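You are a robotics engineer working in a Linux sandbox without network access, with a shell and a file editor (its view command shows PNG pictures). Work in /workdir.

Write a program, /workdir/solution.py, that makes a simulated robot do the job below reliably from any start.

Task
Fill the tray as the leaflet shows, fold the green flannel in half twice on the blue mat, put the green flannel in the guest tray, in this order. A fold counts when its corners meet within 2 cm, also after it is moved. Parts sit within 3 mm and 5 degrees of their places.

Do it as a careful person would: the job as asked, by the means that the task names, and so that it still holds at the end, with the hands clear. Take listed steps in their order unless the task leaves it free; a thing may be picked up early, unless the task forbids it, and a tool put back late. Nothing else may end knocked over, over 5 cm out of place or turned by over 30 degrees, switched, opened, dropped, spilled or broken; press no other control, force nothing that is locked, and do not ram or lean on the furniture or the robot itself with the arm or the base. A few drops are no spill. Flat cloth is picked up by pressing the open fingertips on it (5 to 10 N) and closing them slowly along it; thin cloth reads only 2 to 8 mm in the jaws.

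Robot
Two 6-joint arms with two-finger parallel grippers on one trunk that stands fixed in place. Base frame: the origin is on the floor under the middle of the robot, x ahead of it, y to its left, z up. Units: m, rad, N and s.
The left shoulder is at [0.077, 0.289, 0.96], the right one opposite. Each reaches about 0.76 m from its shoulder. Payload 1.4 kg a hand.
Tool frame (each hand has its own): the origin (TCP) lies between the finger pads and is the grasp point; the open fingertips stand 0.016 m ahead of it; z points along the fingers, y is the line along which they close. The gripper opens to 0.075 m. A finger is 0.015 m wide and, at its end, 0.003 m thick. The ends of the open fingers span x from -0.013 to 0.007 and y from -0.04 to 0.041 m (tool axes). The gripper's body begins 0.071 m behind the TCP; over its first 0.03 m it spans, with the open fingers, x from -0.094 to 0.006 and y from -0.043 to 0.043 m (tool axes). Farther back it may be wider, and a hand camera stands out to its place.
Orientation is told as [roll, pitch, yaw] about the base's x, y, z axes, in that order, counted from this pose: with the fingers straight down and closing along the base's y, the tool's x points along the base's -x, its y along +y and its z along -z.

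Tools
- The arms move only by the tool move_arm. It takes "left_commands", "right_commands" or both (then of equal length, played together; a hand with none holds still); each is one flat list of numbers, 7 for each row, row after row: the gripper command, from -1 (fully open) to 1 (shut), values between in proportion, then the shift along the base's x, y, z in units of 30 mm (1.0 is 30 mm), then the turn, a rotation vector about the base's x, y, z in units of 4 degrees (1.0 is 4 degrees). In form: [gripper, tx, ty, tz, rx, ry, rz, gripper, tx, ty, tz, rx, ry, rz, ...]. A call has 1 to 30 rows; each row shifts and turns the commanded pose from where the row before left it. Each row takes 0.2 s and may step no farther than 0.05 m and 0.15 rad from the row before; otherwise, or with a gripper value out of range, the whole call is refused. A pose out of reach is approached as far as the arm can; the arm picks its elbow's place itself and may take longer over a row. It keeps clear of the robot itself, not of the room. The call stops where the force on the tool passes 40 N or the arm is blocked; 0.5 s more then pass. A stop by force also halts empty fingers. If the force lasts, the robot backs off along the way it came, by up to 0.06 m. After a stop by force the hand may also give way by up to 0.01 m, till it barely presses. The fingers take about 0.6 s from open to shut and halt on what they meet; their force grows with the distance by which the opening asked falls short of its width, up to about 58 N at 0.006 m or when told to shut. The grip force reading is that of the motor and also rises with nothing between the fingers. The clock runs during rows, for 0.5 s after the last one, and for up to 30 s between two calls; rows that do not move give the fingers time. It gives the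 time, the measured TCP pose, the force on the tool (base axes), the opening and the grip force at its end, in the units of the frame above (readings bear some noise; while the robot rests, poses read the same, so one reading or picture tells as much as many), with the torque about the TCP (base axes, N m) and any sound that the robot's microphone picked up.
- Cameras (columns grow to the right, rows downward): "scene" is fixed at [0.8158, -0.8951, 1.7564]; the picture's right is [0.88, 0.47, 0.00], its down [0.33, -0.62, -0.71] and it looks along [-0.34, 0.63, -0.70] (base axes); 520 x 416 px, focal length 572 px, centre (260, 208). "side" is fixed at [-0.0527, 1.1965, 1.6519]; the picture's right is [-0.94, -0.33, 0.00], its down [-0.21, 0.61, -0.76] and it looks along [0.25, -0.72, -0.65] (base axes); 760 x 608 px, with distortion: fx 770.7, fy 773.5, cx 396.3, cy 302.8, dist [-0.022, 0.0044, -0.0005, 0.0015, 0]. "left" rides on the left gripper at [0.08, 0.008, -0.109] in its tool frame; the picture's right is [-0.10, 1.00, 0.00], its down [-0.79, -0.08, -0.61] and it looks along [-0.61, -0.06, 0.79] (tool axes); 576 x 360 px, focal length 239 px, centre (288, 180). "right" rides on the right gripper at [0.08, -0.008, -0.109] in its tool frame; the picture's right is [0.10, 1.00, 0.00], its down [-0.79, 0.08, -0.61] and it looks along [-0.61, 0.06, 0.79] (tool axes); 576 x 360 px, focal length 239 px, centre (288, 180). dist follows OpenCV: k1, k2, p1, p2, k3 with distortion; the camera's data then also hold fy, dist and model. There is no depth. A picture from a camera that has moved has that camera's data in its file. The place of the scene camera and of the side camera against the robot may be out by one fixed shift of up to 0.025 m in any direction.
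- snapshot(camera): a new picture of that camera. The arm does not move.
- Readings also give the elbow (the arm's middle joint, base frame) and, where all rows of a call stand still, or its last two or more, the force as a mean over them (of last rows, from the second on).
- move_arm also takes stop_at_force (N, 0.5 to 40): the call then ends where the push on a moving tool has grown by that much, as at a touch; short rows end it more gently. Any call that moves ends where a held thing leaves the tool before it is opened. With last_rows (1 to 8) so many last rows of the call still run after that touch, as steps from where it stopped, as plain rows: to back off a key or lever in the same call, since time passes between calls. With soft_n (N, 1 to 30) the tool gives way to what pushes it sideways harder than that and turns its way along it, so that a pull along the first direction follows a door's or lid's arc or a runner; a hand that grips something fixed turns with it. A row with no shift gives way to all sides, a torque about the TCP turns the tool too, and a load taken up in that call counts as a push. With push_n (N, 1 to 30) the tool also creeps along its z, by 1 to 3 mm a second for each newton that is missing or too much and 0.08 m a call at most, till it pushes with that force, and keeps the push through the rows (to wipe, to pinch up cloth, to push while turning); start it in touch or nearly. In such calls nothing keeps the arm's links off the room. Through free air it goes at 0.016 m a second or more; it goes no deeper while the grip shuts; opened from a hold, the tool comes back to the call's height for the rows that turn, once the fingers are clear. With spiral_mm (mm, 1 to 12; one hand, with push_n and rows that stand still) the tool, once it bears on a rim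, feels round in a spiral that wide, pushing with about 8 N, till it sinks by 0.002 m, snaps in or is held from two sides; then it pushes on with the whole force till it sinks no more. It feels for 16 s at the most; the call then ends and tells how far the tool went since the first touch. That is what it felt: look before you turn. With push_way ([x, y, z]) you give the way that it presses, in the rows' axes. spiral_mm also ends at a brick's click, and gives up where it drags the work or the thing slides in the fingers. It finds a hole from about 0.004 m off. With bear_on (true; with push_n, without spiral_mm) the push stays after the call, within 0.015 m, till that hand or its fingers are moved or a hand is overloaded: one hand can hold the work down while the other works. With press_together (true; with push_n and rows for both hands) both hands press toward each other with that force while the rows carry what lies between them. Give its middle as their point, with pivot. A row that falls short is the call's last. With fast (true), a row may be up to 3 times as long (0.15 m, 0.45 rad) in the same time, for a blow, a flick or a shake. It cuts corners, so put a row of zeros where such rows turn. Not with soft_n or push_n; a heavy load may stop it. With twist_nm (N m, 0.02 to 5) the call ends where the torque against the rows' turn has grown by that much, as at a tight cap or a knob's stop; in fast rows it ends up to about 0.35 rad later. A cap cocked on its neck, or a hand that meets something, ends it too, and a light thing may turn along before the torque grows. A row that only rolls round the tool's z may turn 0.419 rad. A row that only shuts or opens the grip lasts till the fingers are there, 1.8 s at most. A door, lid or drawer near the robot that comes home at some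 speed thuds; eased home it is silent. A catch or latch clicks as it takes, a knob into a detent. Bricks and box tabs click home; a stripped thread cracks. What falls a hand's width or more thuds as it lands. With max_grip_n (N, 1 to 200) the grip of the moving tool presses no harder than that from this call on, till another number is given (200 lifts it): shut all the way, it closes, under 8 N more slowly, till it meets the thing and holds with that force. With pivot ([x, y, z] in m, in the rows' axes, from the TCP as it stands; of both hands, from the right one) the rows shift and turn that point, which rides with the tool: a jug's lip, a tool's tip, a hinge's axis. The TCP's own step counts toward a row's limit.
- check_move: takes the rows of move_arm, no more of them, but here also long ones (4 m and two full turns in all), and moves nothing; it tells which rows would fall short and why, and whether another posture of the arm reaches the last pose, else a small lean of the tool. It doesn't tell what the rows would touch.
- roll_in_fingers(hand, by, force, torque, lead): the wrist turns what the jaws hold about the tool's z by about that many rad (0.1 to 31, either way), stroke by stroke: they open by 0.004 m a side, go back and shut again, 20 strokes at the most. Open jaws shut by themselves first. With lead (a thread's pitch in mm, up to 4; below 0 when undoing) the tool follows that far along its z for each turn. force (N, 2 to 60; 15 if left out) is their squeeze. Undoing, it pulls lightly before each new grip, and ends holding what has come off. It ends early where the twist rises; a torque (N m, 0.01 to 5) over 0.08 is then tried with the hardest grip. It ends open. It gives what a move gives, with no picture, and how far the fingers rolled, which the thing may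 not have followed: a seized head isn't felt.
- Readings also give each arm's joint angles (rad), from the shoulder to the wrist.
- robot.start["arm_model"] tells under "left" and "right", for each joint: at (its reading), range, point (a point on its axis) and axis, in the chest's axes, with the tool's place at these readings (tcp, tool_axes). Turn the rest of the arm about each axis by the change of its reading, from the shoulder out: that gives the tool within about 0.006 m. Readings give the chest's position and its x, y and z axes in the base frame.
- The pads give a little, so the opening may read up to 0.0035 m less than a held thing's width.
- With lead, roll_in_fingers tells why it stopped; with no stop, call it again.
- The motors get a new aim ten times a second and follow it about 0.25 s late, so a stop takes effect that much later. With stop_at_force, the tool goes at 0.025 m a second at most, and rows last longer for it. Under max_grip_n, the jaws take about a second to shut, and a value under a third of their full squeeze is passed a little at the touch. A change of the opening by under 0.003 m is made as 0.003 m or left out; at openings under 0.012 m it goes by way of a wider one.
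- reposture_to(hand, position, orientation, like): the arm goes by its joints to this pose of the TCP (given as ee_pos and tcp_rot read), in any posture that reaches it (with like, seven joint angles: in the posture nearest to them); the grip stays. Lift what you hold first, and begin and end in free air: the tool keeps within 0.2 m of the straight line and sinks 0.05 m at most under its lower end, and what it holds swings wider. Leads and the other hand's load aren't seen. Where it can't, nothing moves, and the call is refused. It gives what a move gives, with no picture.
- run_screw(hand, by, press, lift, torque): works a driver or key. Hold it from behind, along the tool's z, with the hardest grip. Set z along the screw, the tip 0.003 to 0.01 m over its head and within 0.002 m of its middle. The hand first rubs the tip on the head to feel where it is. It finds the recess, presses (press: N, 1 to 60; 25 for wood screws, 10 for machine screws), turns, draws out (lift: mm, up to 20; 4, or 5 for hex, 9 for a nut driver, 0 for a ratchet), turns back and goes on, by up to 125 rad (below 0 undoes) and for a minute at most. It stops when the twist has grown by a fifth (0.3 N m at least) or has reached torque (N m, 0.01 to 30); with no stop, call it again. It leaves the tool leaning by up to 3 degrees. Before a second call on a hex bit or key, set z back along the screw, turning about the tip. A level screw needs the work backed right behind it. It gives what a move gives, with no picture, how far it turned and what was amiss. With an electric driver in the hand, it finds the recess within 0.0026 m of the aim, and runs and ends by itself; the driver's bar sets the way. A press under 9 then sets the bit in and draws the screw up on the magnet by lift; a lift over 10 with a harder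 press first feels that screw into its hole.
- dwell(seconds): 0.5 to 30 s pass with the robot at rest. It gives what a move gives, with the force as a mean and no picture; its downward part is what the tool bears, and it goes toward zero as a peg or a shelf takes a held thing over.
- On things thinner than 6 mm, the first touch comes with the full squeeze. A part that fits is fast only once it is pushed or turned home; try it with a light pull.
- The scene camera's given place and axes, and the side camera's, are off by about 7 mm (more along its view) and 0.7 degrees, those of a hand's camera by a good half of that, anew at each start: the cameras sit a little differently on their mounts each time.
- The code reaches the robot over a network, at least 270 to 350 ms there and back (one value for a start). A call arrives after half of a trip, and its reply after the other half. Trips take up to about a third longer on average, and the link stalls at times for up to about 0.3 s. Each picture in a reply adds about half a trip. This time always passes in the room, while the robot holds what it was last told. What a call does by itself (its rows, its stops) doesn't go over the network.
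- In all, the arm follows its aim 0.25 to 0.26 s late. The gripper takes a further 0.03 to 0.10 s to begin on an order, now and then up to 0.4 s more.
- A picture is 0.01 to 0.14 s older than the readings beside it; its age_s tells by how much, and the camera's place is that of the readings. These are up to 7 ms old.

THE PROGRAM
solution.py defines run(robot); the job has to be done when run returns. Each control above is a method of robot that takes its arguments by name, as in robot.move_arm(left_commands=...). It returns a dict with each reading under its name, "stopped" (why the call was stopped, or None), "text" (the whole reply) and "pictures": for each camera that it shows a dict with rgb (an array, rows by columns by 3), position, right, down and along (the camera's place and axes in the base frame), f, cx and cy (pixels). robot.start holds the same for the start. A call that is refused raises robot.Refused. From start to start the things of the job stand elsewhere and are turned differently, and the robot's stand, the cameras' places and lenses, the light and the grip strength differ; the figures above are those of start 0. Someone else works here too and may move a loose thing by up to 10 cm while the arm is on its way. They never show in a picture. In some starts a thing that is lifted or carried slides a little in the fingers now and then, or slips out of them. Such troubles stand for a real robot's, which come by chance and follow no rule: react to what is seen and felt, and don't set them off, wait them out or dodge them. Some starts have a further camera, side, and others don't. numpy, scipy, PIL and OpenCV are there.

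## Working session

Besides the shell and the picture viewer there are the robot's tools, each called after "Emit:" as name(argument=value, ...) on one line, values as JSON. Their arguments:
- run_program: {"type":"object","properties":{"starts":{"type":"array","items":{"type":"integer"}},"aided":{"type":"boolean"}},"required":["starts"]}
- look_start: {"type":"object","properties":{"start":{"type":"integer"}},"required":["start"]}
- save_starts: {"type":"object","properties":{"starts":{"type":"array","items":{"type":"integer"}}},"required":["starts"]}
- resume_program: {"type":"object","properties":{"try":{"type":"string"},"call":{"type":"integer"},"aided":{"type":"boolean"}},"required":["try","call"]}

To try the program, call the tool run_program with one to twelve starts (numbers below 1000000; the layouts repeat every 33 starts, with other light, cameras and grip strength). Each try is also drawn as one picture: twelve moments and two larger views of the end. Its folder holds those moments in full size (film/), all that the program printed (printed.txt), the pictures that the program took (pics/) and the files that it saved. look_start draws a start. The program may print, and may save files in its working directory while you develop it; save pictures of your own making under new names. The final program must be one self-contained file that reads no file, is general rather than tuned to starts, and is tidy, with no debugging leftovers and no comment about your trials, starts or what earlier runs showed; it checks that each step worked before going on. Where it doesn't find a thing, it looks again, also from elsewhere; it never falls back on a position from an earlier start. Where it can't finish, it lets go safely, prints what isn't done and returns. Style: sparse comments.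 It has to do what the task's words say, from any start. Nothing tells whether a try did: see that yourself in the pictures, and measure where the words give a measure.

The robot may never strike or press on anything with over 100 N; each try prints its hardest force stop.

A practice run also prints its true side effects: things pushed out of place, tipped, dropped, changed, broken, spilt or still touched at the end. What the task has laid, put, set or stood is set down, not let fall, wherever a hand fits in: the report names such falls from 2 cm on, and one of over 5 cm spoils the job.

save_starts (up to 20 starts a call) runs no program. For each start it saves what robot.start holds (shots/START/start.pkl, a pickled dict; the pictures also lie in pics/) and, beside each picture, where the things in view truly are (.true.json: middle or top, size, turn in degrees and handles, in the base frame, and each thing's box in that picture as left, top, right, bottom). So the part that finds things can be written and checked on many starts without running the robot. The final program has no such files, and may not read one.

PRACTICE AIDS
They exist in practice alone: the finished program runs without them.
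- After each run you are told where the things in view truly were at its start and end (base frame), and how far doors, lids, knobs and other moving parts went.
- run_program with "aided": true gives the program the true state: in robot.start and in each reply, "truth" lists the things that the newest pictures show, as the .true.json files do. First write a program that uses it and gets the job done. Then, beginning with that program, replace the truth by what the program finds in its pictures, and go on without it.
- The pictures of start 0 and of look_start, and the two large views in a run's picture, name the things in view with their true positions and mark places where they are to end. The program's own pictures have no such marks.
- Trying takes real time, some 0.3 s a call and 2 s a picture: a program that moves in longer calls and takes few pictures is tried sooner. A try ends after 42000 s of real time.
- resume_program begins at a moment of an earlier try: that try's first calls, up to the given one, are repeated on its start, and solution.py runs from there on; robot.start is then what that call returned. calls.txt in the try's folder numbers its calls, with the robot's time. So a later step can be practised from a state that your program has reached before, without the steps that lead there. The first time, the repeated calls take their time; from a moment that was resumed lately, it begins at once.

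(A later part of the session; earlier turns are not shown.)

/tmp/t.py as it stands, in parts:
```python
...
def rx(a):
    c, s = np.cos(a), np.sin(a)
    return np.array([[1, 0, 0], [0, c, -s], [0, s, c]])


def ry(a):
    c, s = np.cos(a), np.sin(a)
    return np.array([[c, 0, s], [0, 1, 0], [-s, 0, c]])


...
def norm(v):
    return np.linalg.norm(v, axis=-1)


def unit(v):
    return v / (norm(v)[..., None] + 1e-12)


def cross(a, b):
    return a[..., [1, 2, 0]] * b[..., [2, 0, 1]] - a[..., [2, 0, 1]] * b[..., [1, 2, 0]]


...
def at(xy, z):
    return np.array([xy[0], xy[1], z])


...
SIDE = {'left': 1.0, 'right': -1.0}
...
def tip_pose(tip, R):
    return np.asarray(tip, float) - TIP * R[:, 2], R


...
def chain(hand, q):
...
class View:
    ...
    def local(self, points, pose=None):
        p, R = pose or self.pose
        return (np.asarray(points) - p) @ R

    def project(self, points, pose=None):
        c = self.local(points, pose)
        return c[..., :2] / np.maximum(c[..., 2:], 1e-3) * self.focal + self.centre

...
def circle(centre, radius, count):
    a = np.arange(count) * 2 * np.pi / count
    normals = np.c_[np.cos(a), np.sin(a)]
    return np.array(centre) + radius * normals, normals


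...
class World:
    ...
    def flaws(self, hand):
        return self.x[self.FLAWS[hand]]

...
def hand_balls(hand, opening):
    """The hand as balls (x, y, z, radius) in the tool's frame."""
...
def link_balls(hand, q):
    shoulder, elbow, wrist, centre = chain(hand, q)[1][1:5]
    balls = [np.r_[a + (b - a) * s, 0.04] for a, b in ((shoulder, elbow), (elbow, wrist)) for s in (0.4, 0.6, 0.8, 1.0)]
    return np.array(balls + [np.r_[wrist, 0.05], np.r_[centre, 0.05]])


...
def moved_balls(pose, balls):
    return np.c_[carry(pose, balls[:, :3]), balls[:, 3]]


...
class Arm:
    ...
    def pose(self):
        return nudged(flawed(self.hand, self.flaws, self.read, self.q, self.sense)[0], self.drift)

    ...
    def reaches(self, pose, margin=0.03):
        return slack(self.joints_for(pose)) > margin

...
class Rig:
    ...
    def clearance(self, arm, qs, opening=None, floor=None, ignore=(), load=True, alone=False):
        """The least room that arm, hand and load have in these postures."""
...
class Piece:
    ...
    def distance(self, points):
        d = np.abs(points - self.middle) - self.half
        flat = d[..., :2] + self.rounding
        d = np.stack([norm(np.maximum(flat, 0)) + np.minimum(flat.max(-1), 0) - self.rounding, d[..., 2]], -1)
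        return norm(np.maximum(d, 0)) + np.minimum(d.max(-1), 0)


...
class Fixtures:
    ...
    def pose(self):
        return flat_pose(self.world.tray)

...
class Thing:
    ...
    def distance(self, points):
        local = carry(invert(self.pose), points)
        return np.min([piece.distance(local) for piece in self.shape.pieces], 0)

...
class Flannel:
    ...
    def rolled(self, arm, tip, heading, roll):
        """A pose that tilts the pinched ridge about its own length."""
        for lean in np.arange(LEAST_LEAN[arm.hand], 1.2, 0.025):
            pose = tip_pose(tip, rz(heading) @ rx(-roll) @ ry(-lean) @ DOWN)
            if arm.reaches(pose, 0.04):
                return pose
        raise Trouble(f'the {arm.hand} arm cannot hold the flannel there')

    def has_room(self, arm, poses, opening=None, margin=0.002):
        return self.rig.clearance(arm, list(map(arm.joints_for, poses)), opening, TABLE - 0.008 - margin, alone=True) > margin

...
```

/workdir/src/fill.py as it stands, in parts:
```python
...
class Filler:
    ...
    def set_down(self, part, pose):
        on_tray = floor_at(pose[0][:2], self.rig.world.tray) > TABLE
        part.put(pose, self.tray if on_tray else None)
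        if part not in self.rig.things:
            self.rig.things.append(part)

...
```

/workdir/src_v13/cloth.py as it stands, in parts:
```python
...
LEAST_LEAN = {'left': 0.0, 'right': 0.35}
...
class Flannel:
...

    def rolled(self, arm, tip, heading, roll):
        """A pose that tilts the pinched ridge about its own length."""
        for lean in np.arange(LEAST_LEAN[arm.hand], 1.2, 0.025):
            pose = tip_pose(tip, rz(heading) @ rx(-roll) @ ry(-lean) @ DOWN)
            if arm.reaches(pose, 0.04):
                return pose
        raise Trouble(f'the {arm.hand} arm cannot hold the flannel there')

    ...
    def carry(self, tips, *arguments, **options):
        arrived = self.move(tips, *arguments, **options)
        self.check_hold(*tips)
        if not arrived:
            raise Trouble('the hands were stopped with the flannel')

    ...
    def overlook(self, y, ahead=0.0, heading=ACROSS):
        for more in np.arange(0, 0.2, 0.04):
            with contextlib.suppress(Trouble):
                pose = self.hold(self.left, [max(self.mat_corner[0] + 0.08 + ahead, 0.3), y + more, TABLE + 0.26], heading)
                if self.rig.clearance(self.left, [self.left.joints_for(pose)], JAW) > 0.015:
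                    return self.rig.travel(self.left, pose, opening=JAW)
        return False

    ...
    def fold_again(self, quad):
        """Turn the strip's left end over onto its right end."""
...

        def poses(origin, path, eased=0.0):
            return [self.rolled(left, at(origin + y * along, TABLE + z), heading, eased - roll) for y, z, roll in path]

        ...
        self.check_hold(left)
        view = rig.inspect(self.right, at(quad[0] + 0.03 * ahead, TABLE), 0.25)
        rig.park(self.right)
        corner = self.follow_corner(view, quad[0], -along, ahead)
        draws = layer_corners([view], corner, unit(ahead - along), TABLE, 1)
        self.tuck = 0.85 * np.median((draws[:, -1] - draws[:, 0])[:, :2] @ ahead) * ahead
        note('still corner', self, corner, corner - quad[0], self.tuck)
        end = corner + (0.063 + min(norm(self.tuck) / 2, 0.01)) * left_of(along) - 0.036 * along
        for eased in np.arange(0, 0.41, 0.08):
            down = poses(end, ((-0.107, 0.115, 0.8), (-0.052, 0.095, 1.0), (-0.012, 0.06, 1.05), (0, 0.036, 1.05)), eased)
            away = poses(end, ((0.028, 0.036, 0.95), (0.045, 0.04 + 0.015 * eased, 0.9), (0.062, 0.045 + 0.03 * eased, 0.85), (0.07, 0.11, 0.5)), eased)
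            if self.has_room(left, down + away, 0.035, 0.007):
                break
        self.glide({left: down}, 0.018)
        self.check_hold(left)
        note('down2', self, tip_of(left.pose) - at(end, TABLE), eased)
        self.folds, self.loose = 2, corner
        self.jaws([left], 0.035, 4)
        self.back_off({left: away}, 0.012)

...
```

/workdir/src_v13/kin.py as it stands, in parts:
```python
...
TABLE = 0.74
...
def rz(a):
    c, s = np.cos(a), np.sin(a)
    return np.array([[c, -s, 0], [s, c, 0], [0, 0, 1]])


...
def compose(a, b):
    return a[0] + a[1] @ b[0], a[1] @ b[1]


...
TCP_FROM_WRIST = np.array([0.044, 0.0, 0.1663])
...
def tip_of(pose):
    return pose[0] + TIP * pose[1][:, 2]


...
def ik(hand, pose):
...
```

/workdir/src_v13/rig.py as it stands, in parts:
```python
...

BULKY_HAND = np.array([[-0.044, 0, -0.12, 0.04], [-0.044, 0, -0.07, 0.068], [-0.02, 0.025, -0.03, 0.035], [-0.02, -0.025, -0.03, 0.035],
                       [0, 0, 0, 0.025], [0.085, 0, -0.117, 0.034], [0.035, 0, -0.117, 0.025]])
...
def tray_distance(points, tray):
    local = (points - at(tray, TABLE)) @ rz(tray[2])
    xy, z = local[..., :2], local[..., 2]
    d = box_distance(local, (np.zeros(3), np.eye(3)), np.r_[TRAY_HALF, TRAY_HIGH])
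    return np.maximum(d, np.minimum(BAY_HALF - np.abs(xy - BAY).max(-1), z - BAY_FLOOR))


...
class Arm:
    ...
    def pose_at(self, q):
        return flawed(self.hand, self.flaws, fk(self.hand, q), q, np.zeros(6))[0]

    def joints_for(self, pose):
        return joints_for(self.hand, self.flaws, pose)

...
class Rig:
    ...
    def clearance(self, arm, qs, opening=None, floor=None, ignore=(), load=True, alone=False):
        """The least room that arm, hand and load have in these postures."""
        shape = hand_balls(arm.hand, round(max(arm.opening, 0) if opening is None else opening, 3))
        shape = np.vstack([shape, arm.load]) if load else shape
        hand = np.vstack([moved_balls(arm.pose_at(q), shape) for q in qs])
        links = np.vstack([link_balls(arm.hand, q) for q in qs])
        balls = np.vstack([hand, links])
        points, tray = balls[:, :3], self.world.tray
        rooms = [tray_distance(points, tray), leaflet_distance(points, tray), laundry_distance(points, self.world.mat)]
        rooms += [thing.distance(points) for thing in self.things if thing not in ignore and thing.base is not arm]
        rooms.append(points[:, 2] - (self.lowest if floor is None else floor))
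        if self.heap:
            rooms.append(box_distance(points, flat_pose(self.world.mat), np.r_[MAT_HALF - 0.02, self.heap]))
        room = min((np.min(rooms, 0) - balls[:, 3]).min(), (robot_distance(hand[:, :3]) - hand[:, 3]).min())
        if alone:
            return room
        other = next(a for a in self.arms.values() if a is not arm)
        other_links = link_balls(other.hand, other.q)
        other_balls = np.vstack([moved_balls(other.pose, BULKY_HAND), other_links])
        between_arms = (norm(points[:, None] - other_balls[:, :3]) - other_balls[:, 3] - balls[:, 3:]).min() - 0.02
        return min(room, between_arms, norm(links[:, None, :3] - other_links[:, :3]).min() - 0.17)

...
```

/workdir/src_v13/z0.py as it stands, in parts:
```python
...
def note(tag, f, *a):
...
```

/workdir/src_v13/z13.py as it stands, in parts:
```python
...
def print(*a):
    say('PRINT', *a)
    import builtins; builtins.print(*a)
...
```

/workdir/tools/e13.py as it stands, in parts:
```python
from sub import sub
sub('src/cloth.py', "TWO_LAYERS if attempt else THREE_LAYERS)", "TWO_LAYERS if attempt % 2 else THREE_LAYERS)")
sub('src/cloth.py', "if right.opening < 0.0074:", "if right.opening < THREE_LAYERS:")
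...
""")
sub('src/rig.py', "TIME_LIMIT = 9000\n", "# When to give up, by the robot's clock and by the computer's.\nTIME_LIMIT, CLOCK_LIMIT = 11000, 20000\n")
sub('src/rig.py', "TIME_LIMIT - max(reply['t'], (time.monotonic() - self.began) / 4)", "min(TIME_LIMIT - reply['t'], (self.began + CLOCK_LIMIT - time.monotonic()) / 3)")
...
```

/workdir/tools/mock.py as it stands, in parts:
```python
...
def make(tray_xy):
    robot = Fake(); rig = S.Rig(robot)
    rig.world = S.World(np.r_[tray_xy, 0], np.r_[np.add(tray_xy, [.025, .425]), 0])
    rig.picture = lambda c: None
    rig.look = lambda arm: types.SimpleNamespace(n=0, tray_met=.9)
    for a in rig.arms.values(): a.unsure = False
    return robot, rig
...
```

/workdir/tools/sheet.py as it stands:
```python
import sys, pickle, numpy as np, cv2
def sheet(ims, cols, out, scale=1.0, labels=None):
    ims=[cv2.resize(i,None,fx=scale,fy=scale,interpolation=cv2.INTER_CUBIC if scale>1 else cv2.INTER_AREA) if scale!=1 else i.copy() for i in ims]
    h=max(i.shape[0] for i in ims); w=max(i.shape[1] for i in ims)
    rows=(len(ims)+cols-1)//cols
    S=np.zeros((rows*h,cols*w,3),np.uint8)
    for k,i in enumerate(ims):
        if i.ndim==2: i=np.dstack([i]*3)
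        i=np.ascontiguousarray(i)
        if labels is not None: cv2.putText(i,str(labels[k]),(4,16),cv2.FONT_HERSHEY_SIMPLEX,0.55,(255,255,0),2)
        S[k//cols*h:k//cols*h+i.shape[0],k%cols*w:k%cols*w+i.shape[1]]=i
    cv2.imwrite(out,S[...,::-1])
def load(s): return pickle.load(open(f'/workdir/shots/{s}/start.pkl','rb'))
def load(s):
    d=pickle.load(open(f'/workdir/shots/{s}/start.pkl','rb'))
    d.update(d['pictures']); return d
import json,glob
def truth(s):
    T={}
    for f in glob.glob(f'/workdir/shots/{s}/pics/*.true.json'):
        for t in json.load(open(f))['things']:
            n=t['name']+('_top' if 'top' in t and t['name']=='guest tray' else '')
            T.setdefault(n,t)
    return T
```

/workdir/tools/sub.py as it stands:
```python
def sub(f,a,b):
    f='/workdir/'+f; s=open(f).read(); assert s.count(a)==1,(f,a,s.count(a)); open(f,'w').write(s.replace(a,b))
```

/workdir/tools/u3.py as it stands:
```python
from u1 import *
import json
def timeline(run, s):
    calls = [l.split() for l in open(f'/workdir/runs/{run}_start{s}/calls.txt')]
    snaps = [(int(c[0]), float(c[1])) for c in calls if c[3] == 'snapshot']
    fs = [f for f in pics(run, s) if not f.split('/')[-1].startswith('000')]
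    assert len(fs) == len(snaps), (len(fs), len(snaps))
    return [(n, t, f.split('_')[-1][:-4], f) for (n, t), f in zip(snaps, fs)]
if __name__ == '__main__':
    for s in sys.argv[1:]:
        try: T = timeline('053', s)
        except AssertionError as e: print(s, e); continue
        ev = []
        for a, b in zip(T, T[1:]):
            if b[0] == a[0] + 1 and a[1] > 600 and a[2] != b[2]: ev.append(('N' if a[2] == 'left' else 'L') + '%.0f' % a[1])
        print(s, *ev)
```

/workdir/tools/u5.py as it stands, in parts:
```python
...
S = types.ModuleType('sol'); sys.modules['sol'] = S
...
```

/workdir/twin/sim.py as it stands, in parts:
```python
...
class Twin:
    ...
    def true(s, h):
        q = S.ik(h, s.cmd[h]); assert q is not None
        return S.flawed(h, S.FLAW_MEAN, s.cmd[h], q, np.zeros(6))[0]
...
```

View /workdir/v/a.png

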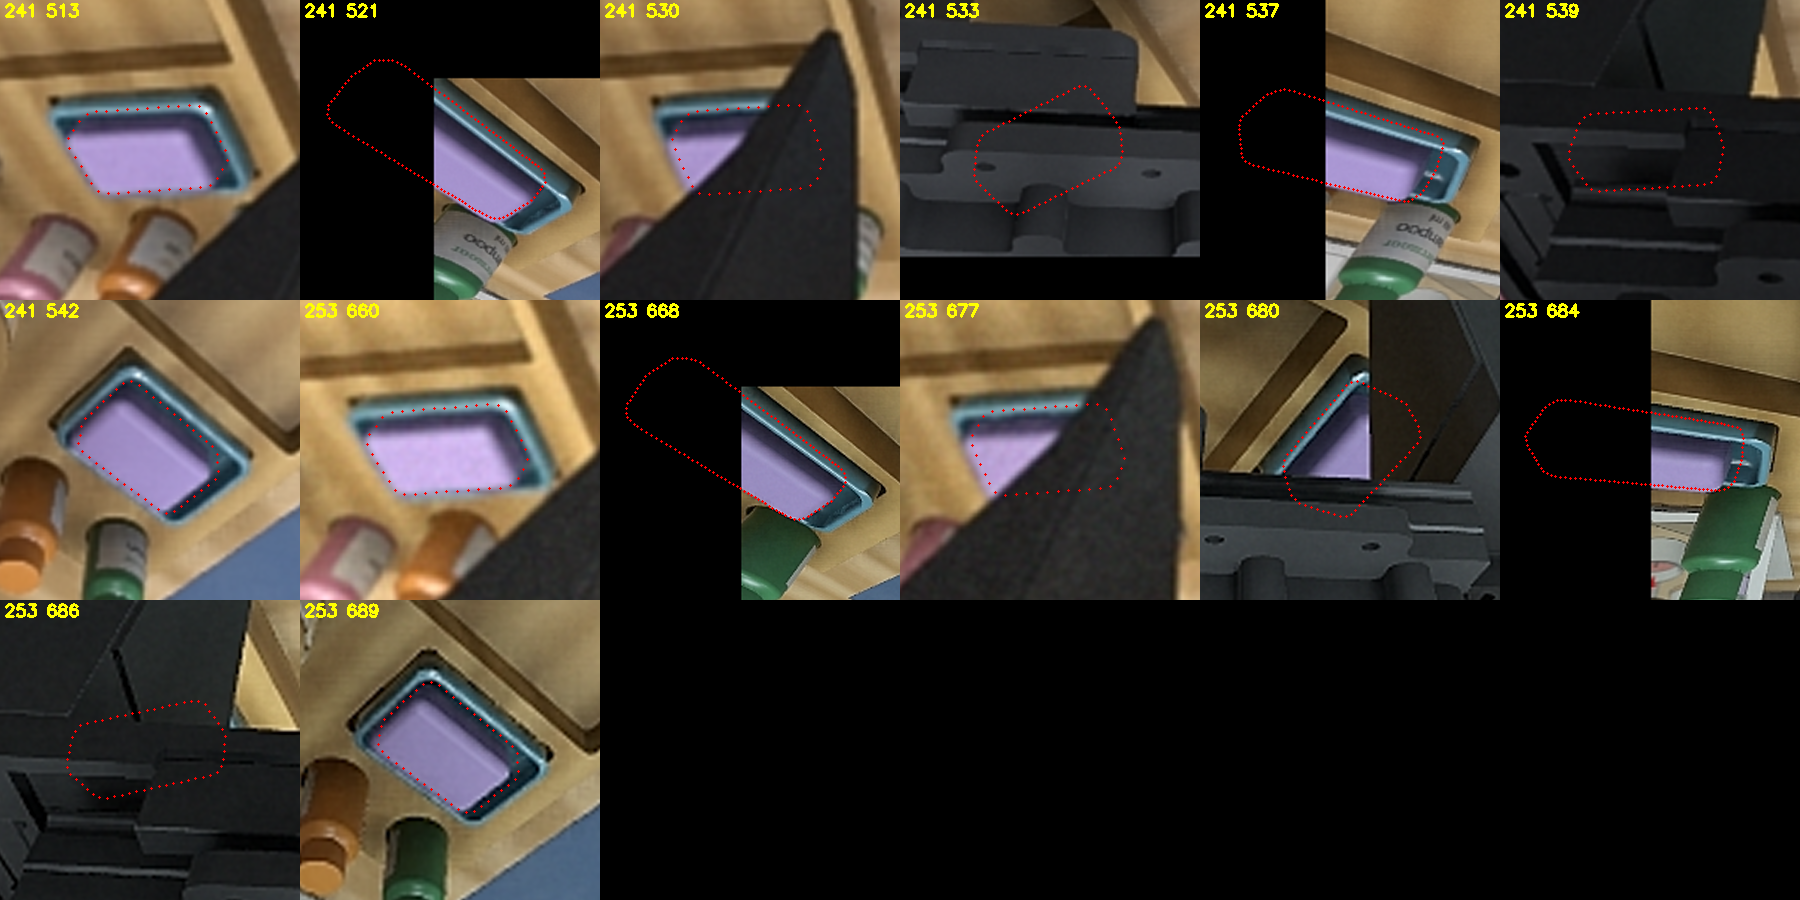

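```bash
cd /workdir/tools; cat > w16.py <<'E'
from u5 import *
from sheet import sheet
ims, labs = [], []
def draw(v, hand, q, lab):
    tool, pts, axes = S.chain(hand, q); c = pts[4]; uv = v.project(c[None])[0]; z = v.local(c[None])[0, 2]; H, W = v.rgb.shape[:2]
    f = np.mean(v.focal); w = .17 * f / z
    if z < .1 or not (.5 * w < uv[0] < W - .5 * w and .5 * w < uv[1] < H - .5 * w): return
    K = 450 / (2 * w); M = np.array([[K, 0, -K * (uv[0] - w)], [0, K, -K * (uv[1] - w)]])
    im = cv2.warpAffine((255 * (v.rgb / 255.) ** .55).astype(np.uint8), M, (450, 450), flags=cv2.INTER_CUBIC)
    px = lambda p: tuple((M @ np.r_[v.project(p[None])[0], 1]).astype(int))
    for t in np.arange(-.1, .101, .02): cv2.circle(im, px(c + t * axes[4] * S.SIDE[hand]), 3, (255, 0, 0) if t > .001 else (0, 0, 255), -1)
    for b in np.vstack([S.link_balls(hand, q)[6:], S.moved_balls(tool, S.hand_balls(hand, .075))[-9:]]): cv2.circle(im, px(b[:3]), int(b[3] * f / z * K), (0, 255, 0), 1)
    ims.append(im); labs.append(lab + ' %.2f' % (S.unit(c - v.pose[0]) @ axes[4]))
for st in list(range(0, 40)):
    D = pickle.load(open(f'/workdir/shots/{st}/start.pkl', 'rb'))
    for cam in ('side', 'scene', 'left', 'right'):
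        if cam in D['pictures'] and len(ims) < 8:
            v = S.View(D['pictures'][cam])
            for h in S.SIDE:
                q = np.delete(D[h + '_joint angles'], 2); _, pts, axes = S.chain(h, q)
                if h != cam and abs(S.unit(pts[4] - v.pose[0]) @ axes[4]) < .3: draw(v, h, q, f'{st} {cam} {h}')
sheet(ims[:8], 4, '/workdir/v/a.png', 1, labs)
E
SOL=/tmp/t.py python w16.py
```

```text
(no output)
```

View /workdir/v/a.png

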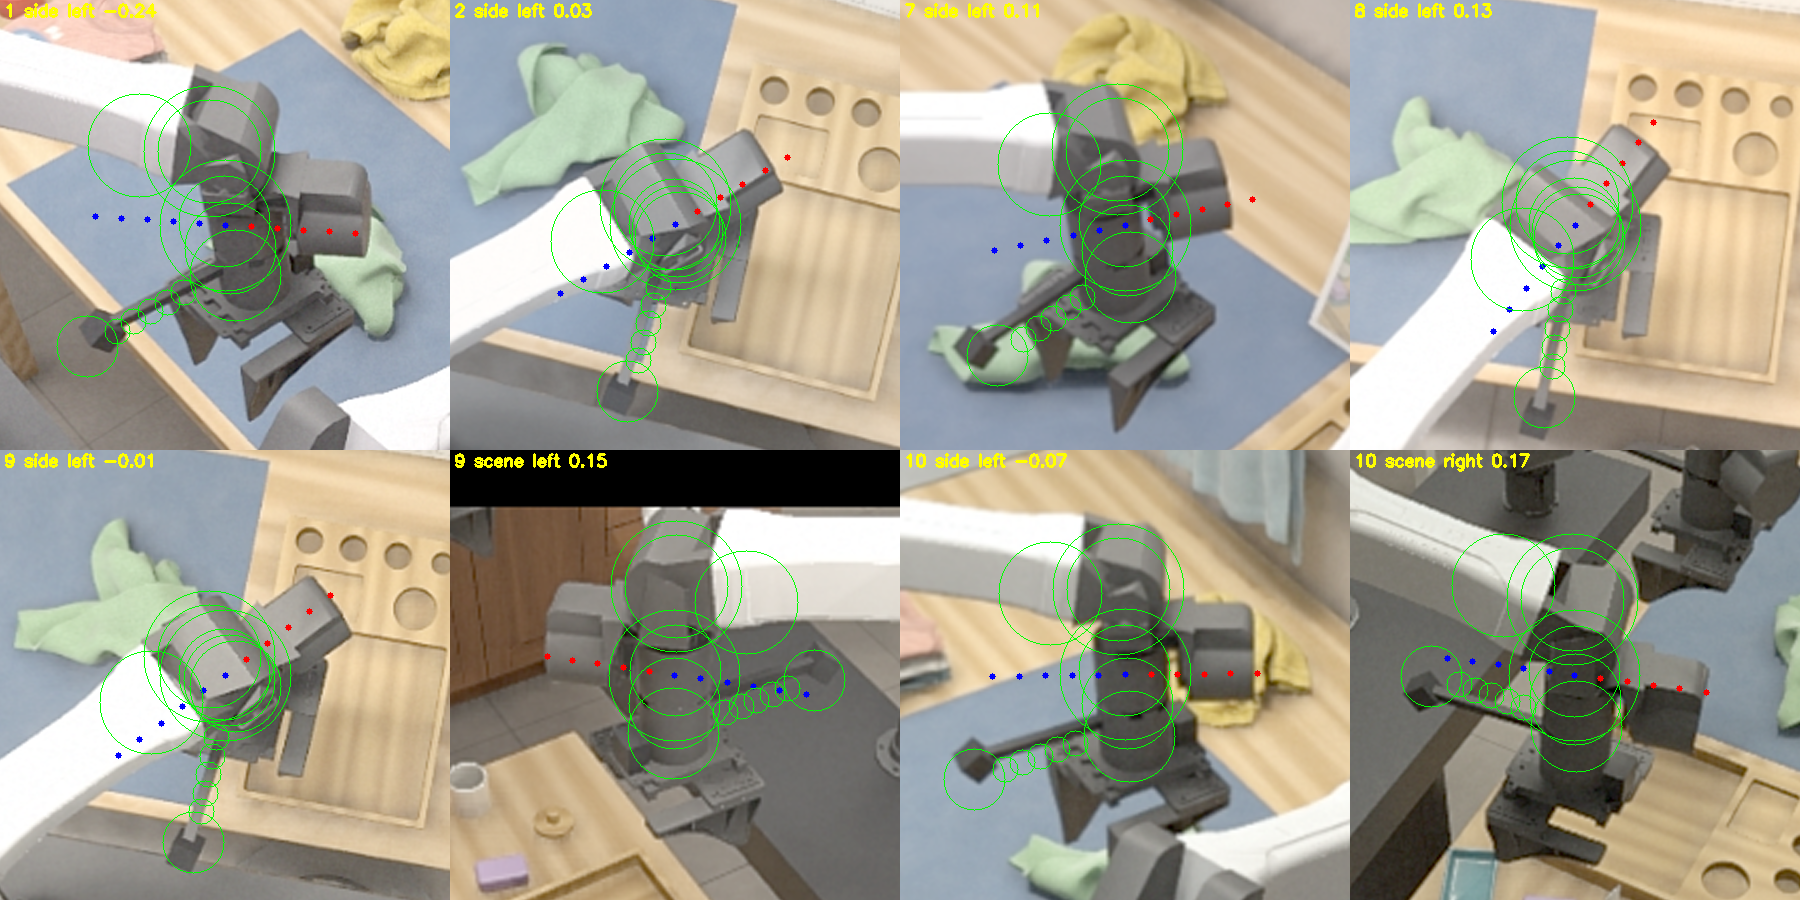

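```bash
cd /workdir/tools; python - <<'E'
from sub import sub
sub('src/rig.py', """BULKY_HAND = np.array(""", '''def motor_balls(hand, q):
    """The wrist's motor, which stands out on the side away from the shoulder."""
    _, points, axes = chain(hand, q)
    out, angles = SIDE[hand] * axes[4], np.arange(12) * np.pi / 6
    rim = 0.092 * out + 0.025 * (np.outer(np.cos(angles), axes[3]) + np.outer(np.sin(angles), cross(out, axes[3])))
    return np.c_[points[4] + np.vstack([rim, 0.05 * out, 0.07 * out]), [0.007] * 12 + [0.032] * 2]


BULKY_HAND = np.array(''')
sub('src/rig.py', """        balls = np.vstack([hand, links])
        points, tray""", """        balls = np.vstack([hand, links] + [motor_balls(arm.hand, q) for q in qs])
        points, tray""")
sub('src/rig.py', """        other_balls = np.vstack([moved_balls(other.pose, BULKY_HAND), other_links])
        between_arms = (norm(points[:, None] - other_balls[:, :3]) - other_balls[:, 3] - balls[:, 3:]).min() - 0.02""",
"""        balls, other_balls = np.vstack([hand, links]), np.vstack([moved_balls(other.pose, BULKY_HAND), other_links])
        between_arms = (norm(balls[:, None, :3] - other_balls[:, :3]) - other_balls[:, 3] - balls[:, 3:]).min() - 0.02""")
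E
cd ..; ./fin.sh; cd tools; cat > m9.py <<'E'
from mock import *
import json
np.set_printoptions(precision=3, suppress=True, linewidth=200)
trays = {}
for s in range(33):
    T = json.load(open(f'/workdir/shots/{s}/pics/000_scene.true.json')); T = T if isinstance(T, list) else T['things']
    trays.setdefault(tuple(next(t for t in T if 'tray' in t['name'] and 'centre' in t)['centre'][:2]), []).append(s)
def setup(tray):
    robot, rig = make(tray); f = S.Filler(rig)
    for p in f.parts: f.set_down(p, p.seat); p.seated = True
    return robot, rig, f, S.Flannel(rig)
def motor_room(rig, arm, poses):
    b = np.vstack([S.motor_balls(arm.hand, arm.joints_for(p)) for p in poses])
    return min([((t.distance(b[:, :3]) - b[:, 3]).min(), t.name[:4]) for t in rig.things] + [((S.tray_distance(b[:, :3], rig.world.tray) - b[:, 3]).min(), 'tray')])
if __name__ == '__main__':
  for tray in sorted(trays):
    robot, rig, f, F = setup(tray); out = []
    for dx, dy in ((0, 0), (.02, -.02), (.04, 0)):
        corner = np.array([max(F.mat_corner[0] + .035, .316) + dx, F.station[1] + dy]); end = corner + [.063, .036]; o = []
        for eased in np.arange(0, .41, .08):
            P = [F.rolled(F.left, S.at(end + [0, -y], .74 + z), 0, eased - roll) for y, z, roll in ((-0.012, 0.06, 1.05), (0, .036, 1.05), (0.028, 0.036, 0.95), (0.045, 0.04 + .015 * eased, 0.9), (0.062, 0.045 + .03 * eased, 0.85))]
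            if not eased: r, n = motor_room(rig, F.left, P); o.append('%3.0f %s' % (r * 1e3, n))
            if F.has_room(F.left, P, .035, .007): break
        out.append(o[0] + ' e%.2f' % eased)
    print(tray, F.station, *out, trays[tray], sep=' | ')
E
python m9.py
```

```text
3327 solution.py
(0.355, 0.05) | [0.295 0.247] | -11 oran e0.32 | -30 oran e0.40 | -21 gree e0.32 | [11, 20]
(0.355, 0.1) | [0.295 0.257] | -13 oran e0.40 | -25 pink e0.40 | -27 oran e0.40 | [15]
(0.405, -0.1) | [0.295 0.15 ] |  12 tray e0.00 |  16 tray e0.00 |   8 dish e0.00 | [18]
(0.405, -0.05) | [0.295 0.15 ] |  14 tray e0.00 |  16 soap e0.00 |   2 soap e0.08 | [2, 26]
(0.405, 0.0) | [0.295 0.193] |  -1 soap e0.08 |  -1 soap e0.08 |  -5 soap e0.32 | [9, 10, 14, 22]
(0.405, 0.1) | [0.295 0.257] |  -3 soap e0.16 | -10 lid e0.40 | -11 oran e0.24 | [27]
(0.455, -0.1) | [0.33 0.15] |  12 tray e0.00 |  21 tray e0.00 |  18 tray e0.00 | [4, 12, 19]
(0.455, -0.05) | [0.33 0.15] |  29 tray e0.00 |  35 tray e0.00 |  22 tray e0.00 | [6, 16, 23, 25]
(0.455, 0.0) | [0.33  0.197] |  16 tray e0.00 |  21 tray e0.00 |   9 soap e0.00 | [0, 3, 7, 29]
(0.455, 0.05) | [0.32  0.235] |  19 tray e0.00 |  10 tray e0.08 |  -1 soap e0.08 | [8, 17, 21, 32]
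(0.455, 0.1) | [0.295 0.257] |  17 tray e0.08 |  12 tray e0.40 |  -0 soap e0.08 | [31]
(0.505, -0.1) | [0.38 0.15] |  18 tray e0.00 |  25 tray e0.00 |  25 tray e0.00 | [1, 13]
(0.505, -0.05) | [0.38 0.15] |  31 tray e0.00 |  42 tray e0.00 |  32 tray e0.00 | [24, 28, 30]
(0.505, 0.05) | [0.348 0.215] |  21 tray e0.08 |  27 tray e0.16 |  21 soap e0.08 | [5]
```

```bash
cd /workdir/tools; cat > m10.py <<'E'
from m9 import *
def rolled(arm, tip, roll, least):
    for lean in np.arange(least, 1.2, .025):
        pose = S.tip_pose(tip, S.rx(-roll) @ S.ry(-lean) @ S.DOWN)
        if arm.reaches(pose, .04): return pose, lean
keep = S.motor_balls
for tray in sorted(trays):
    robot, rig, f, F = setup(tray)
    for dx, dy in ((0, 0), (.03, -.01)):
        corner = np.array([max(F.mat_corner[0] + .035, .316) + dx, F.station[1] + dy]); end = corner + [.063, .036]; o = []
        def room(eased, least):
            PL = [rolled(F.left, S.at(end + [0, -y], .74 + z), eased - roll, least) for y, z, roll in ((-0.012, 0.06, 1.05), (0, .036, 1.05), (0.028, 0.036, 0.95), (0.045, 0.04 + .015 * eased, 0.9), (0.062, 0.045 + .03 * eased, 0.85))]
            r = [rig.clearance(F.left, [F.left.joints_for(p)], .035, 0, alone=True) * 1e3 for p, l in PL]
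            return min(r[:2]), min(r[2:]), PL[1][1]
        S.motor_balls = lambda h, q: np.zeros((0, 4)); old = next((e for e in np.arange(0, .41, .08) if min(room(e, 0)[:2]) > 7), .4); S.motor_balls = keep
        print(tray, dx, 'old e%.2f %3.0f %3.0f lean %.2f' % (old, *room(old, 0)), *['| e%.2f' % e + ''.join('  %3.0f/%3.0f' % room(e, l)[:2] for l in (0, .1, .2, .3, .45)) for e in (0, .16)])
E
python m10.py; cd ..; grep -h -A8 "down2" runs/05[12]*/say.txt | grep -E "down2|judged" | cut -c1-110 | awk '/down2/{e=$5; next} e!=""{print e, $0; e=""}' | sort -n | awk '$1>0' | head -20
```

```text
(0.355, 0.05) 0 old e0.16  -7   8 lean 0.00 | e0.00   -9/-11    1/  3    8/ 16   17/ 15   21/ 15 | e0.16   -7/  8    8/ 17   26/ 25   37/ 29   37/ 28
(0.355, 0.05) 0.03 old e0.40  34  10 lean 0.00 | e0.00  -28/-22  -25/-15  -10/ -8    6/ -1   16/ 11 | e0.16   -3/-10   -1/ -7    8/ -3   19/  5   30/ 17
(0.355, 0.1) 0 old e0.40  19  10 lean 0.00 | e0.00  -13/ -8   -2/ -1    1/  2    1/  3    2/  5 | e0.16   -6/  5    6/ 11   17/ 11   17/ 11   16/ 10
(0.355, 0.1) 0.03 old e0.40  -4 -13 lean 0.00 | e0.00  -21/-21  -17/-13   -7/ -6   -4/ -1   -4/  0 | e0.16  -16/-13  -11/-11   -6/ -4    2/  3   12/  6
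(0.405, -0.1) 0 old e0.00  12  29 lean 0.15 | e0.00   12/ 29   12/ 29   14/ 35   18/ 39   24/ 41 | e0.16   32/ 40   41/ 49   51/ 60   56/ 59   58/ 58
(0.405, -0.1) 0.03 old e0.00  10  23 lean 0.23 | e0.00   10/ 23   10/ 23   10/ 23   17/ 31   27/ 35 | e0.16   29/ 30   31/ 34   36/ 51   45/ 53   64/ 53
(0.405, -0.05) 0 old e0.00  14  17 lean 0.15 | e0.00   14/ 17   14/ 17   16/ 17   23/ 17   23/ 17 | e0.16   21/ 32   31/ 32   39/ 31   39/ 31   39/ 29
(0.405, -0.05) 0.03 old e0.00   7  14 lean 0.23 | e0.00    7/ 14    7/ 14    7/ 14   16/ 14   18/ 12 | e0.16   26/ 29   28/ 29   32/ 29   33/ 28   33/ 25
(0.405, 0.0) 0 old e0.00  -1  11 lean 0.03 | e0.00   -1/ 11    7/ 15   18/ 15   19/ 14   19/ 13 | e0.16   23/ 29   33/ 30   34/ 29   34/ 28   34/ 26
(0.405, 0.0) 0.03 old e0.00  -5   9 lean 0.10 | e0.00   -5/  9   -5/  9    4/ 10   14/ 11   14/ 11 | e0.16   12/ 17   28/ 25   28/ 25   28/ 24   28/ 24
(0.405, 0.1) 0 old e0.16  17  11 lean 0.00 | e0.00   -3/ -3    5/  5    5/  6    5/  6    2/  5 | e0.16   17/ 11   19/ 11   19/ 11   19/ 11   16/ 10
(0.405, 0.1) 0.03 old e0.24  13  11 lean 0.00 | e0.00   -5/ -4   -4/ -2   -5/  0   -2/  0    2/  1 | e0.16    5/  7   10/  8   12/  8   14/  7   13/  6
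(0.455, -0.1) 0 old e0.00  12  33 lean 0.15 | e0.00   12/ 33   12/ 33   14/ 35   18/ 39   24/ 41 | e0.16   39/ 57   45/ 60   51/ 60   56/ 59   58/ 58
(0.455, -0.1) 0.03 old e0.00  18  36 lean 0.23 | e0.00   18/ 36   18/ 36   18/ 36   21/ 36   27/ 35 | e0.16   44/ 53   46/ 53   53/ 53   59/ 53   64/ 53
(0.455, -0.05) 0 old e0.00  23  17 lean 0.15 | e0.00   23/ 17   23/ 17   23/ 17   23/ 17   23/ 17 | e0.16   39/ 32   39/ 32   39/ 31   39/ 31   39/ 29
(0.455, -0.05) 0.03 old e0.00  18  14 lean 0.23 | e0.00   18/ 14   18/ 14   18/ 14   18/ 14   18/ 12 | e0.16   32/ 29   32/ 29   32/ 29   33/ 28   33/ 25
(0.455, 0.0) 0 old e0.00  16  16 lean 0.00 | e0.00   16/ 16   21/ 16   21/ 16   21/ 15   21/ 15 | e0.16   37/ 31   37/ 31   37/ 30   37/ 29   37/ 28
(0.455, 0.0) 0.03 old e0.00  14  15 lean 0.08 | e0.00   14/ 15   16/ 15   16/ 14   16/ 13   16/ 11 | e0.16   28/ 28   31/ 27   31/ 27   31/ 27   31/ 25
(0.455, 0.05) 0 old e0.00  15  15 lean 0.00 | e0.00   15/ 15   15/ 15   15/ 14   15/ 13   15/ 11 | e0.16   29/ 27   29/ 26   29/ 26   29/ 25   29/ 24
(0.455, 0.05) 0.03 old e0.00   5  12 lean 0.00 | e0.00    5/ 12   10/ 12   10/ 11   10/ 10   10/ 10 | e0.16   24/ 23   24/ 22   24/ 22   23/ 21   23/ 19
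(0.455, 0.1) 0 old e0.08  13   9 lean 0.00 | e0.00    6/  6    6/  6    5/  6    5/  6    2/  5 | e0.16   19/ 11   19/ 11   19/ 11   19/ 11   16/ 10
(0.455, 0.1) 0.03 old e0.16  16   8 lean 0.00 | e0.00    5/  1    4/  1    4/  0    4/  0    2/  1 | e0.16   16/  8   16/  8   15/  8   14/  7   13/  6
(0.505, -0.1) 0 old e0.00  18  38 lean 0.23 | e0.00   18/ 38   18/ 38   18/ 38   22/ 41   31/ 41 | e0.16   46/ 60   48/ 60   55/ 60   61/ 59   71/ 58
(0.505, -0.1) 0.03 old e0.00  23  36 lean 0.28 | e0.00   23/ 36   23/ 36   23/ 36   24/ 36   35/ 35 | e0.16   53/ 53   53/ 53   56/ 53   63/ 53   64/ 53
(0.505, -0.05) 0 old e0.00  23  17 lean 0.23 | e0.00   23/ 17   23/ 17   23/ 17   23/ 17   23/ 17 | e0.16   39/ 32   39/ 32   39/ 31   39/ 31   39/ 29
(0.505, -0.05) 0.03 old e0.00  18  14 lean 0.28 | e0.00   18/ 14   18/ 14   18/ 14   18/ 14   18/ 12 | e0.16   32/ 29   32/ 29   32/ 29   33/ 28   33/ 25
(0.505, 0.05) 0 old e0.08  14  13 lean 0.00 | e0.00    6/ 10    6/ 10    6/  9    5/  8    5/  7 | e0.16   21/ 16   21/ 16   20/ 16   19/ 16   18/ 15
(0.505, 0.05) 0.03 old e0.08  13   7 lean 0.05 | e0.00    6/  5    6/  5    5/  5    5/  5    2/  4 | e0.16   19/ 10   18/ 10   18/  9   18/  9   16/  9
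```

```bash
cd /workdir; cp src_v13/rig.py src/rig.py; sed -n 203,236p src/kin.py; cd tools; python - <<'E'
from sub import sub
sub('src/rig.py', """BULKY_HAND = np.array(""", '''# The motor that stands out from the middle of the wrist, in the tool's axes with the last joint at zero.
WRIST_MOTOR = np.array([(-0.092, 0.025 * np.cos(a), 0.025 * np.sin(a), 0.012) for a in np.arange(12) * np.pi / 6]
                       + [(x, 0, 0, 0.037) for x in (-0.045, -0.065)])
BULKY_HAND = np.array(''')
sub('src/rig.py', """        hand = np.vstack([moved_balls(arm.pose_at(q), shape) for q in qs])
        links = np.vstack([link_balls(arm.hand, q) for q in qs])
        balls = np.vstack([hand, links])
""", """        poses = [arm.pose_at(q) for q in qs]
        wrists = [compose(pose, (-TCP_FROM_WRIST, rz(SIDE[arm.hand] * (q[5] + arm.flaws[5])))) for pose, q in zip(poses, qs)]
        hand = np.vstack([moved_balls(pose, shape) for pose in poses])
        links = np.vstack([link_balls(arm.hand, q) for q in qs])
        balls = np.vstack([hand, links] + [moved_balls(wrist, WRIST_MOTOR) for wrist in wrists])
""")
sub('src/rig.py', """        other_balls = np.vstack([moved_balls(other.pose, BULKY_HAND), other_links])
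        between_arms = (norm(points[:, None] - other_balls[:, :3]) - other_balls[:, 3] - balls[:, 3:]).min() - 0.02""",
"""        balls, other_balls = np.vstack([hand, links]), np.vstack([moved_balls(other.pose, BULKY_HAND), other_links])
        between_arms = (norm(balls[:, None, :3] - other_balls[:, :3]) - other_balls[:, 3] - balls[:, 3:]).min() - 0.02""")
sub('src/cloth.py', """    def rolled(self, arm, tip, heading, roll):
        \"\"\"A pose that tilts the pinched ridge about its own length.\"\"\"
        for lean in np.arange(LEAST_LEAN[arm.hand], 1.2, 0.025):""", """    def rolled(self, arm, tip, heading, roll, more_lean=0.0):
        \"\"\"A pose that tilts the pinched ridge about its own length.\"\"\"
        for lean in np.arange(LEAST_LEAN[arm.hand] + more_lean, 1.2, 0.025):""")
sub('src/cloth.py', """        def poses(origin, path, eased=0.0):
            return [self.rolled(left, at(origin + y * along, TABLE + z), heading, eased - roll) for y, z, roll in path]""",
"""        def poses(origin, path, eased=0.0, lean=0.0):
            return [self.rolled(left, at(origin + y * along, TABLE + z), heading, eased - roll, lean) for y, z, roll in path]""")
sub('src/cloth.py', """        for eased in np.arange(0, 0.41, 0.08):
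            down = poses(end, ((-0.107, 0.115, 0.8), (-0.052, 0.095, 1.0), (-0.012, 0.06, 1.05), (0, 0.036, 1.05)), eased)
            away = poses(end, ((0.028, 0.036, 0.95), (0.045, 0.04 + 0.015 * eased, 0.9), (0.062, 0.045 + 0.03 * eased, 0.85), (0.07, 0.11, 0.5)), eased)
            if self.has_room(left, down + away, 0.035, 0.007):
                break
""", """        # The wrist hangs over the tray here: the hand leans more or rolls less till it clears the parts.
        for eased, lean in sorted(itertools.product(np.arange(0, 0.41, 0.08), np.arange(0, 0.41, 0.1)), key=lambda pair: pair[0] + 1.5 * pair[1] ** 2):
            down = poses(end, ((-0.107, 0.115, 0.8), (-0.052, 0.095, 1.0), (-0.012, 0.06, 1.05), (0, 0.036, 1.05)), eased, lean)
            away = poses(end, ((0.028, 0.036, 0.95), (0.045, 0.04 + 0.015 * eased, 0.9), (0.062, 0.045 + 0.03 * eased, 0.85), (0.07, 0.11, 0.5)), eased, lean)
            if self.has_room(left, down + away, 0.035, 0.007):
                break
""")
sub('src/cloth.py', "note('down2', self, tip_of(left.pose) - at(end, TABLE), eased)", "note('down2', self, tip_of(left.pose) - at(end, TABLE), eased, lean)")
E
cd ..; ./fin.sh; cd tools; cat > m10.py <<'E'
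from m9 import *
robot, rig, f, F = setup((.405, 0))
for h, q in (('left', np.array([.5, 1.1, 1.2, 1.4, 2.3, .9])), ('right', np.array([.5, 1.1, 1.2, .4, 1.3, -.9]))):
    tool, pts, axes = S.chain(h, q); w = S.compose(tool, (-S.TCP_FROM_WRIST, S.rz(S.SIDE[h] * q[5]))); print(S.carry(w, [-.1, 0, 0]) - pts[4] - .1 * S.SIDE[h] * axes[4])
for tray in sorted(trays):
    out = []
    for dx, dy in ((0, 0), (.02, -.02), (.045, -.01)):
        robot, rig, f, F = setup(tray)
        c = np.array([max(F.mat_corner[0] + .035, .316) + dx, F.station[1] + dy])
        F.follow_corner = lambda view, corner, *a: corner
        S.layer_corners = lambda *a: np.zeros((5, 4, 3)); last = []; rolled = F.rolled
        F.rolled = lambda *a: (last.append(a), rolled(*a))[1]
        F.overlook(F.station[1] + .11)
        try: F.fold_again(c + np.array([[0, 0], [.16, 0], [.16, .32], [0, .32]]))
        except S.Trouble as e: out.append(str(e)); continue
        room = min(rig.clearance(F.left, [S.ik('left', p['left'])], o['left'], 0, alone=True) for p, o in robot.trace[-45:])
        out.append('e%.2f l%.1f room %2.0f' % (last[-1][3] + .5, last[-1][4], room * 1e3))
    print(tray, *out, sep=' | ')
E
time python m10.py; cd ..; grep -h " review " runs/0{48,51,52}*/say.txt | cut -c1-120 | grep -E "soap|lid" | head -12
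```

```text
def strain(hand, flaws, q):
    """The joint turns that stand for the foot's twist, and their derivative by it."""
    tool, points, axes = chain(hand, q)
    foot = np.eye(6)
    foot[:3, 3:] = cross(np.eye(3), tool[0] - points[0]).T
    by_foot = np.linalg.solve(jacobian(tool, points, axes), foot)
    turns = by_foot @ flaws[18:24]
    k = np.abs(turns).argmax()
    if abs(turns[k]) <= MOST_STRAIN:
        return turns, by_foot
    share = MOST_STRAIN / abs(turns[k])
    return share * turns, share * (by_foot - np.outer(turns, by_foot[k]) / turns[k])


def flawed(hand, flaws, read, q, sense):
    """The tool's true pose for a read one, and its derivative by the flaws."""
    links = chain(hand, q)
    load = gravity_torques(*links)
    slipped = q + flaws[:6] + flaws[6:12] * load + flaws[12:18] * sense
    turns, by_foot = strain(hand, flaws, slipped)
    true = chain(hand, slipped + turns)
    p, R = compose(compose(true[0], compose(invert(links[0]), read)), (flaws[24:27], turn(flaws[27:30])))
    joints = jacobian(*links)
    return (p, R), np.hstack([joints, joints * load, joints * sense, jacobian(*true) @ by_foot, np.kron(np.eye(2), R)])


def joints_for(hand, flaws, pose):
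    """The joint readings that put the tool truly there, or None."""
    q = true = ik(hand, compose(pose, invert((flaws[24:27], turn(flaws[27:30])))))
    if q is None:
        return None
    for _ in range(3):
        q = true - strain(hand, flaws, q)[0]
    return q - flaws[:6] - flaws[6:12] * gravity_torques(*chain(hand, q))
3325 solution.py
[ 0. -0.  0.]
[0. 0. 0.]
(0.355, 0.05) | e0.00 l0.2 room  7 | e0.08 l0.3 room  8 | e0.40 l0.0 room 10
(0.355, 0.1) | e0.08 l0.3 room  8 | e0.40 l0.4 room  7 | e0.40 l0.4 room  1
(0.405, -0.1) | e0.00 l0.0 room 10 | e0.08 l0.0 room 12 | e0.08 l0.0 room 11
(0.405, -0.05) | e0.00 l0.2 room 12 | e0.08 l0.0 room 12 | e0.08 l0.0 room 12
(0.405, 0.0) | e0.00 l0.2 room 12 | e0.08 l0.1 room 11 | e0.00 l0.3 room  8
(0.405, 0.1) | e0.08 l0.1 room  9 | e0.40 l0.0 room  8 | e0.16 l0.2 room  7
(0.455, -0.1) | e0.00 l0.0 room 10 | e0.00 l0.0 room 16 | e0.00 l0.0 room 17
(0.455, -0.05) | e0.00 l0.0 room 18 | e0.00 l0.0 room 10 | e0.00 l0.0 room 13
(0.455, 0.0) | e0.00 l0.0 room 12 | e0.00 l0.0 room 10 | e0.00 l0.2 room 13
(0.455, 0.05) | e0.00 l0.0 room 11 | e0.08 l0.0 room 14 | e0.00 l0.2 room  9
(0.455, 0.1) | e0.08 l0.0 room 10 | e0.40 l0.0 room  8 | e0.16 l0.0 room  7
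(0.505, -0.1) | e0.00 l0.0 room 16 | e0.00 l0.0 room 21 | e0.00 l0.0 room 23
(0.505, -0.05) | e0.00 l0.0 room 18 | e0.00 l0.0 room 10 | e0.00 l0.0 room 13
(0.505, 0.05) | e0.08 l0.0 room 14 | e0.16 l0.0 room  5 | e0.08 l0.0 room  9
[465 927s] review soap m0.66 c0.96 s2.8 err(-1,-1,0)-0 (-2.2,0.3,0.4|-0.0,-0.0,-0.1)
[465 927s] review lid m0.76 c0.99 s3.5 err(-0,-0,1) (-0.6,1.3,-0.3|0.0,-0.0,30.0)
[483 868s] review soap m0.72 c0.99 s2.8 err(-0,0,0)0 (1.0,-1.2,0.2|-0.0,-0.0,-179.8)
[483 868s] review lid m0.87 c0.93 s3.1 err(-0,-0,0) (-0.5,0.5,-0.7|-0.0,-0.0,30.0)
[683 1250s] review soap m0.71 c0.96 s2.3 err(-1,1,1)-1 (0.3,0.5,0.9|-0.0,-0.0,0.3)
[683 1250s] review lid m0.68 c1.00 s3.3 err(-0,1,1) (-0.5,1.1,-0.3|0.0,-0.0,-60.0)
[464 822s] review soap m0.41 c0.99 s2.3 err(-0,-1,0)1 (0.1,-0.0,0.4|0.0,-0.0,2.1)
[464 822s] review lid m0.52 c1.00 s3.1 err(0,-0,1) (-0.4,1.7,-0.0|-0.0,-0.0,15.0)
[526 951s] review soap m0.80 c0.99 s2.7 err(0,0,-0)0 (-1.4,0.8,0.0|0.0,0.0,1.1)
[526 951s] review lid m0.82 c0.99 s2.6 err(-0,0,0) (0.8,0.6,-0.6|0.0,-0.0,0.0)
[546 1048s] review soap m0.77 c0.99 s3.0 err(1,0,1)0 (0.3,1.8,0.6|-0.0,-0.0,-0.7)
[546 1048s] review lid m0.77 c1.00 s2.9 err(0,0,1) (-0.1,1.0,-0.5|-0.0,0.0,45.0)
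real	0m35.408s
user	0m34.998s
sys	0m0.320s
```

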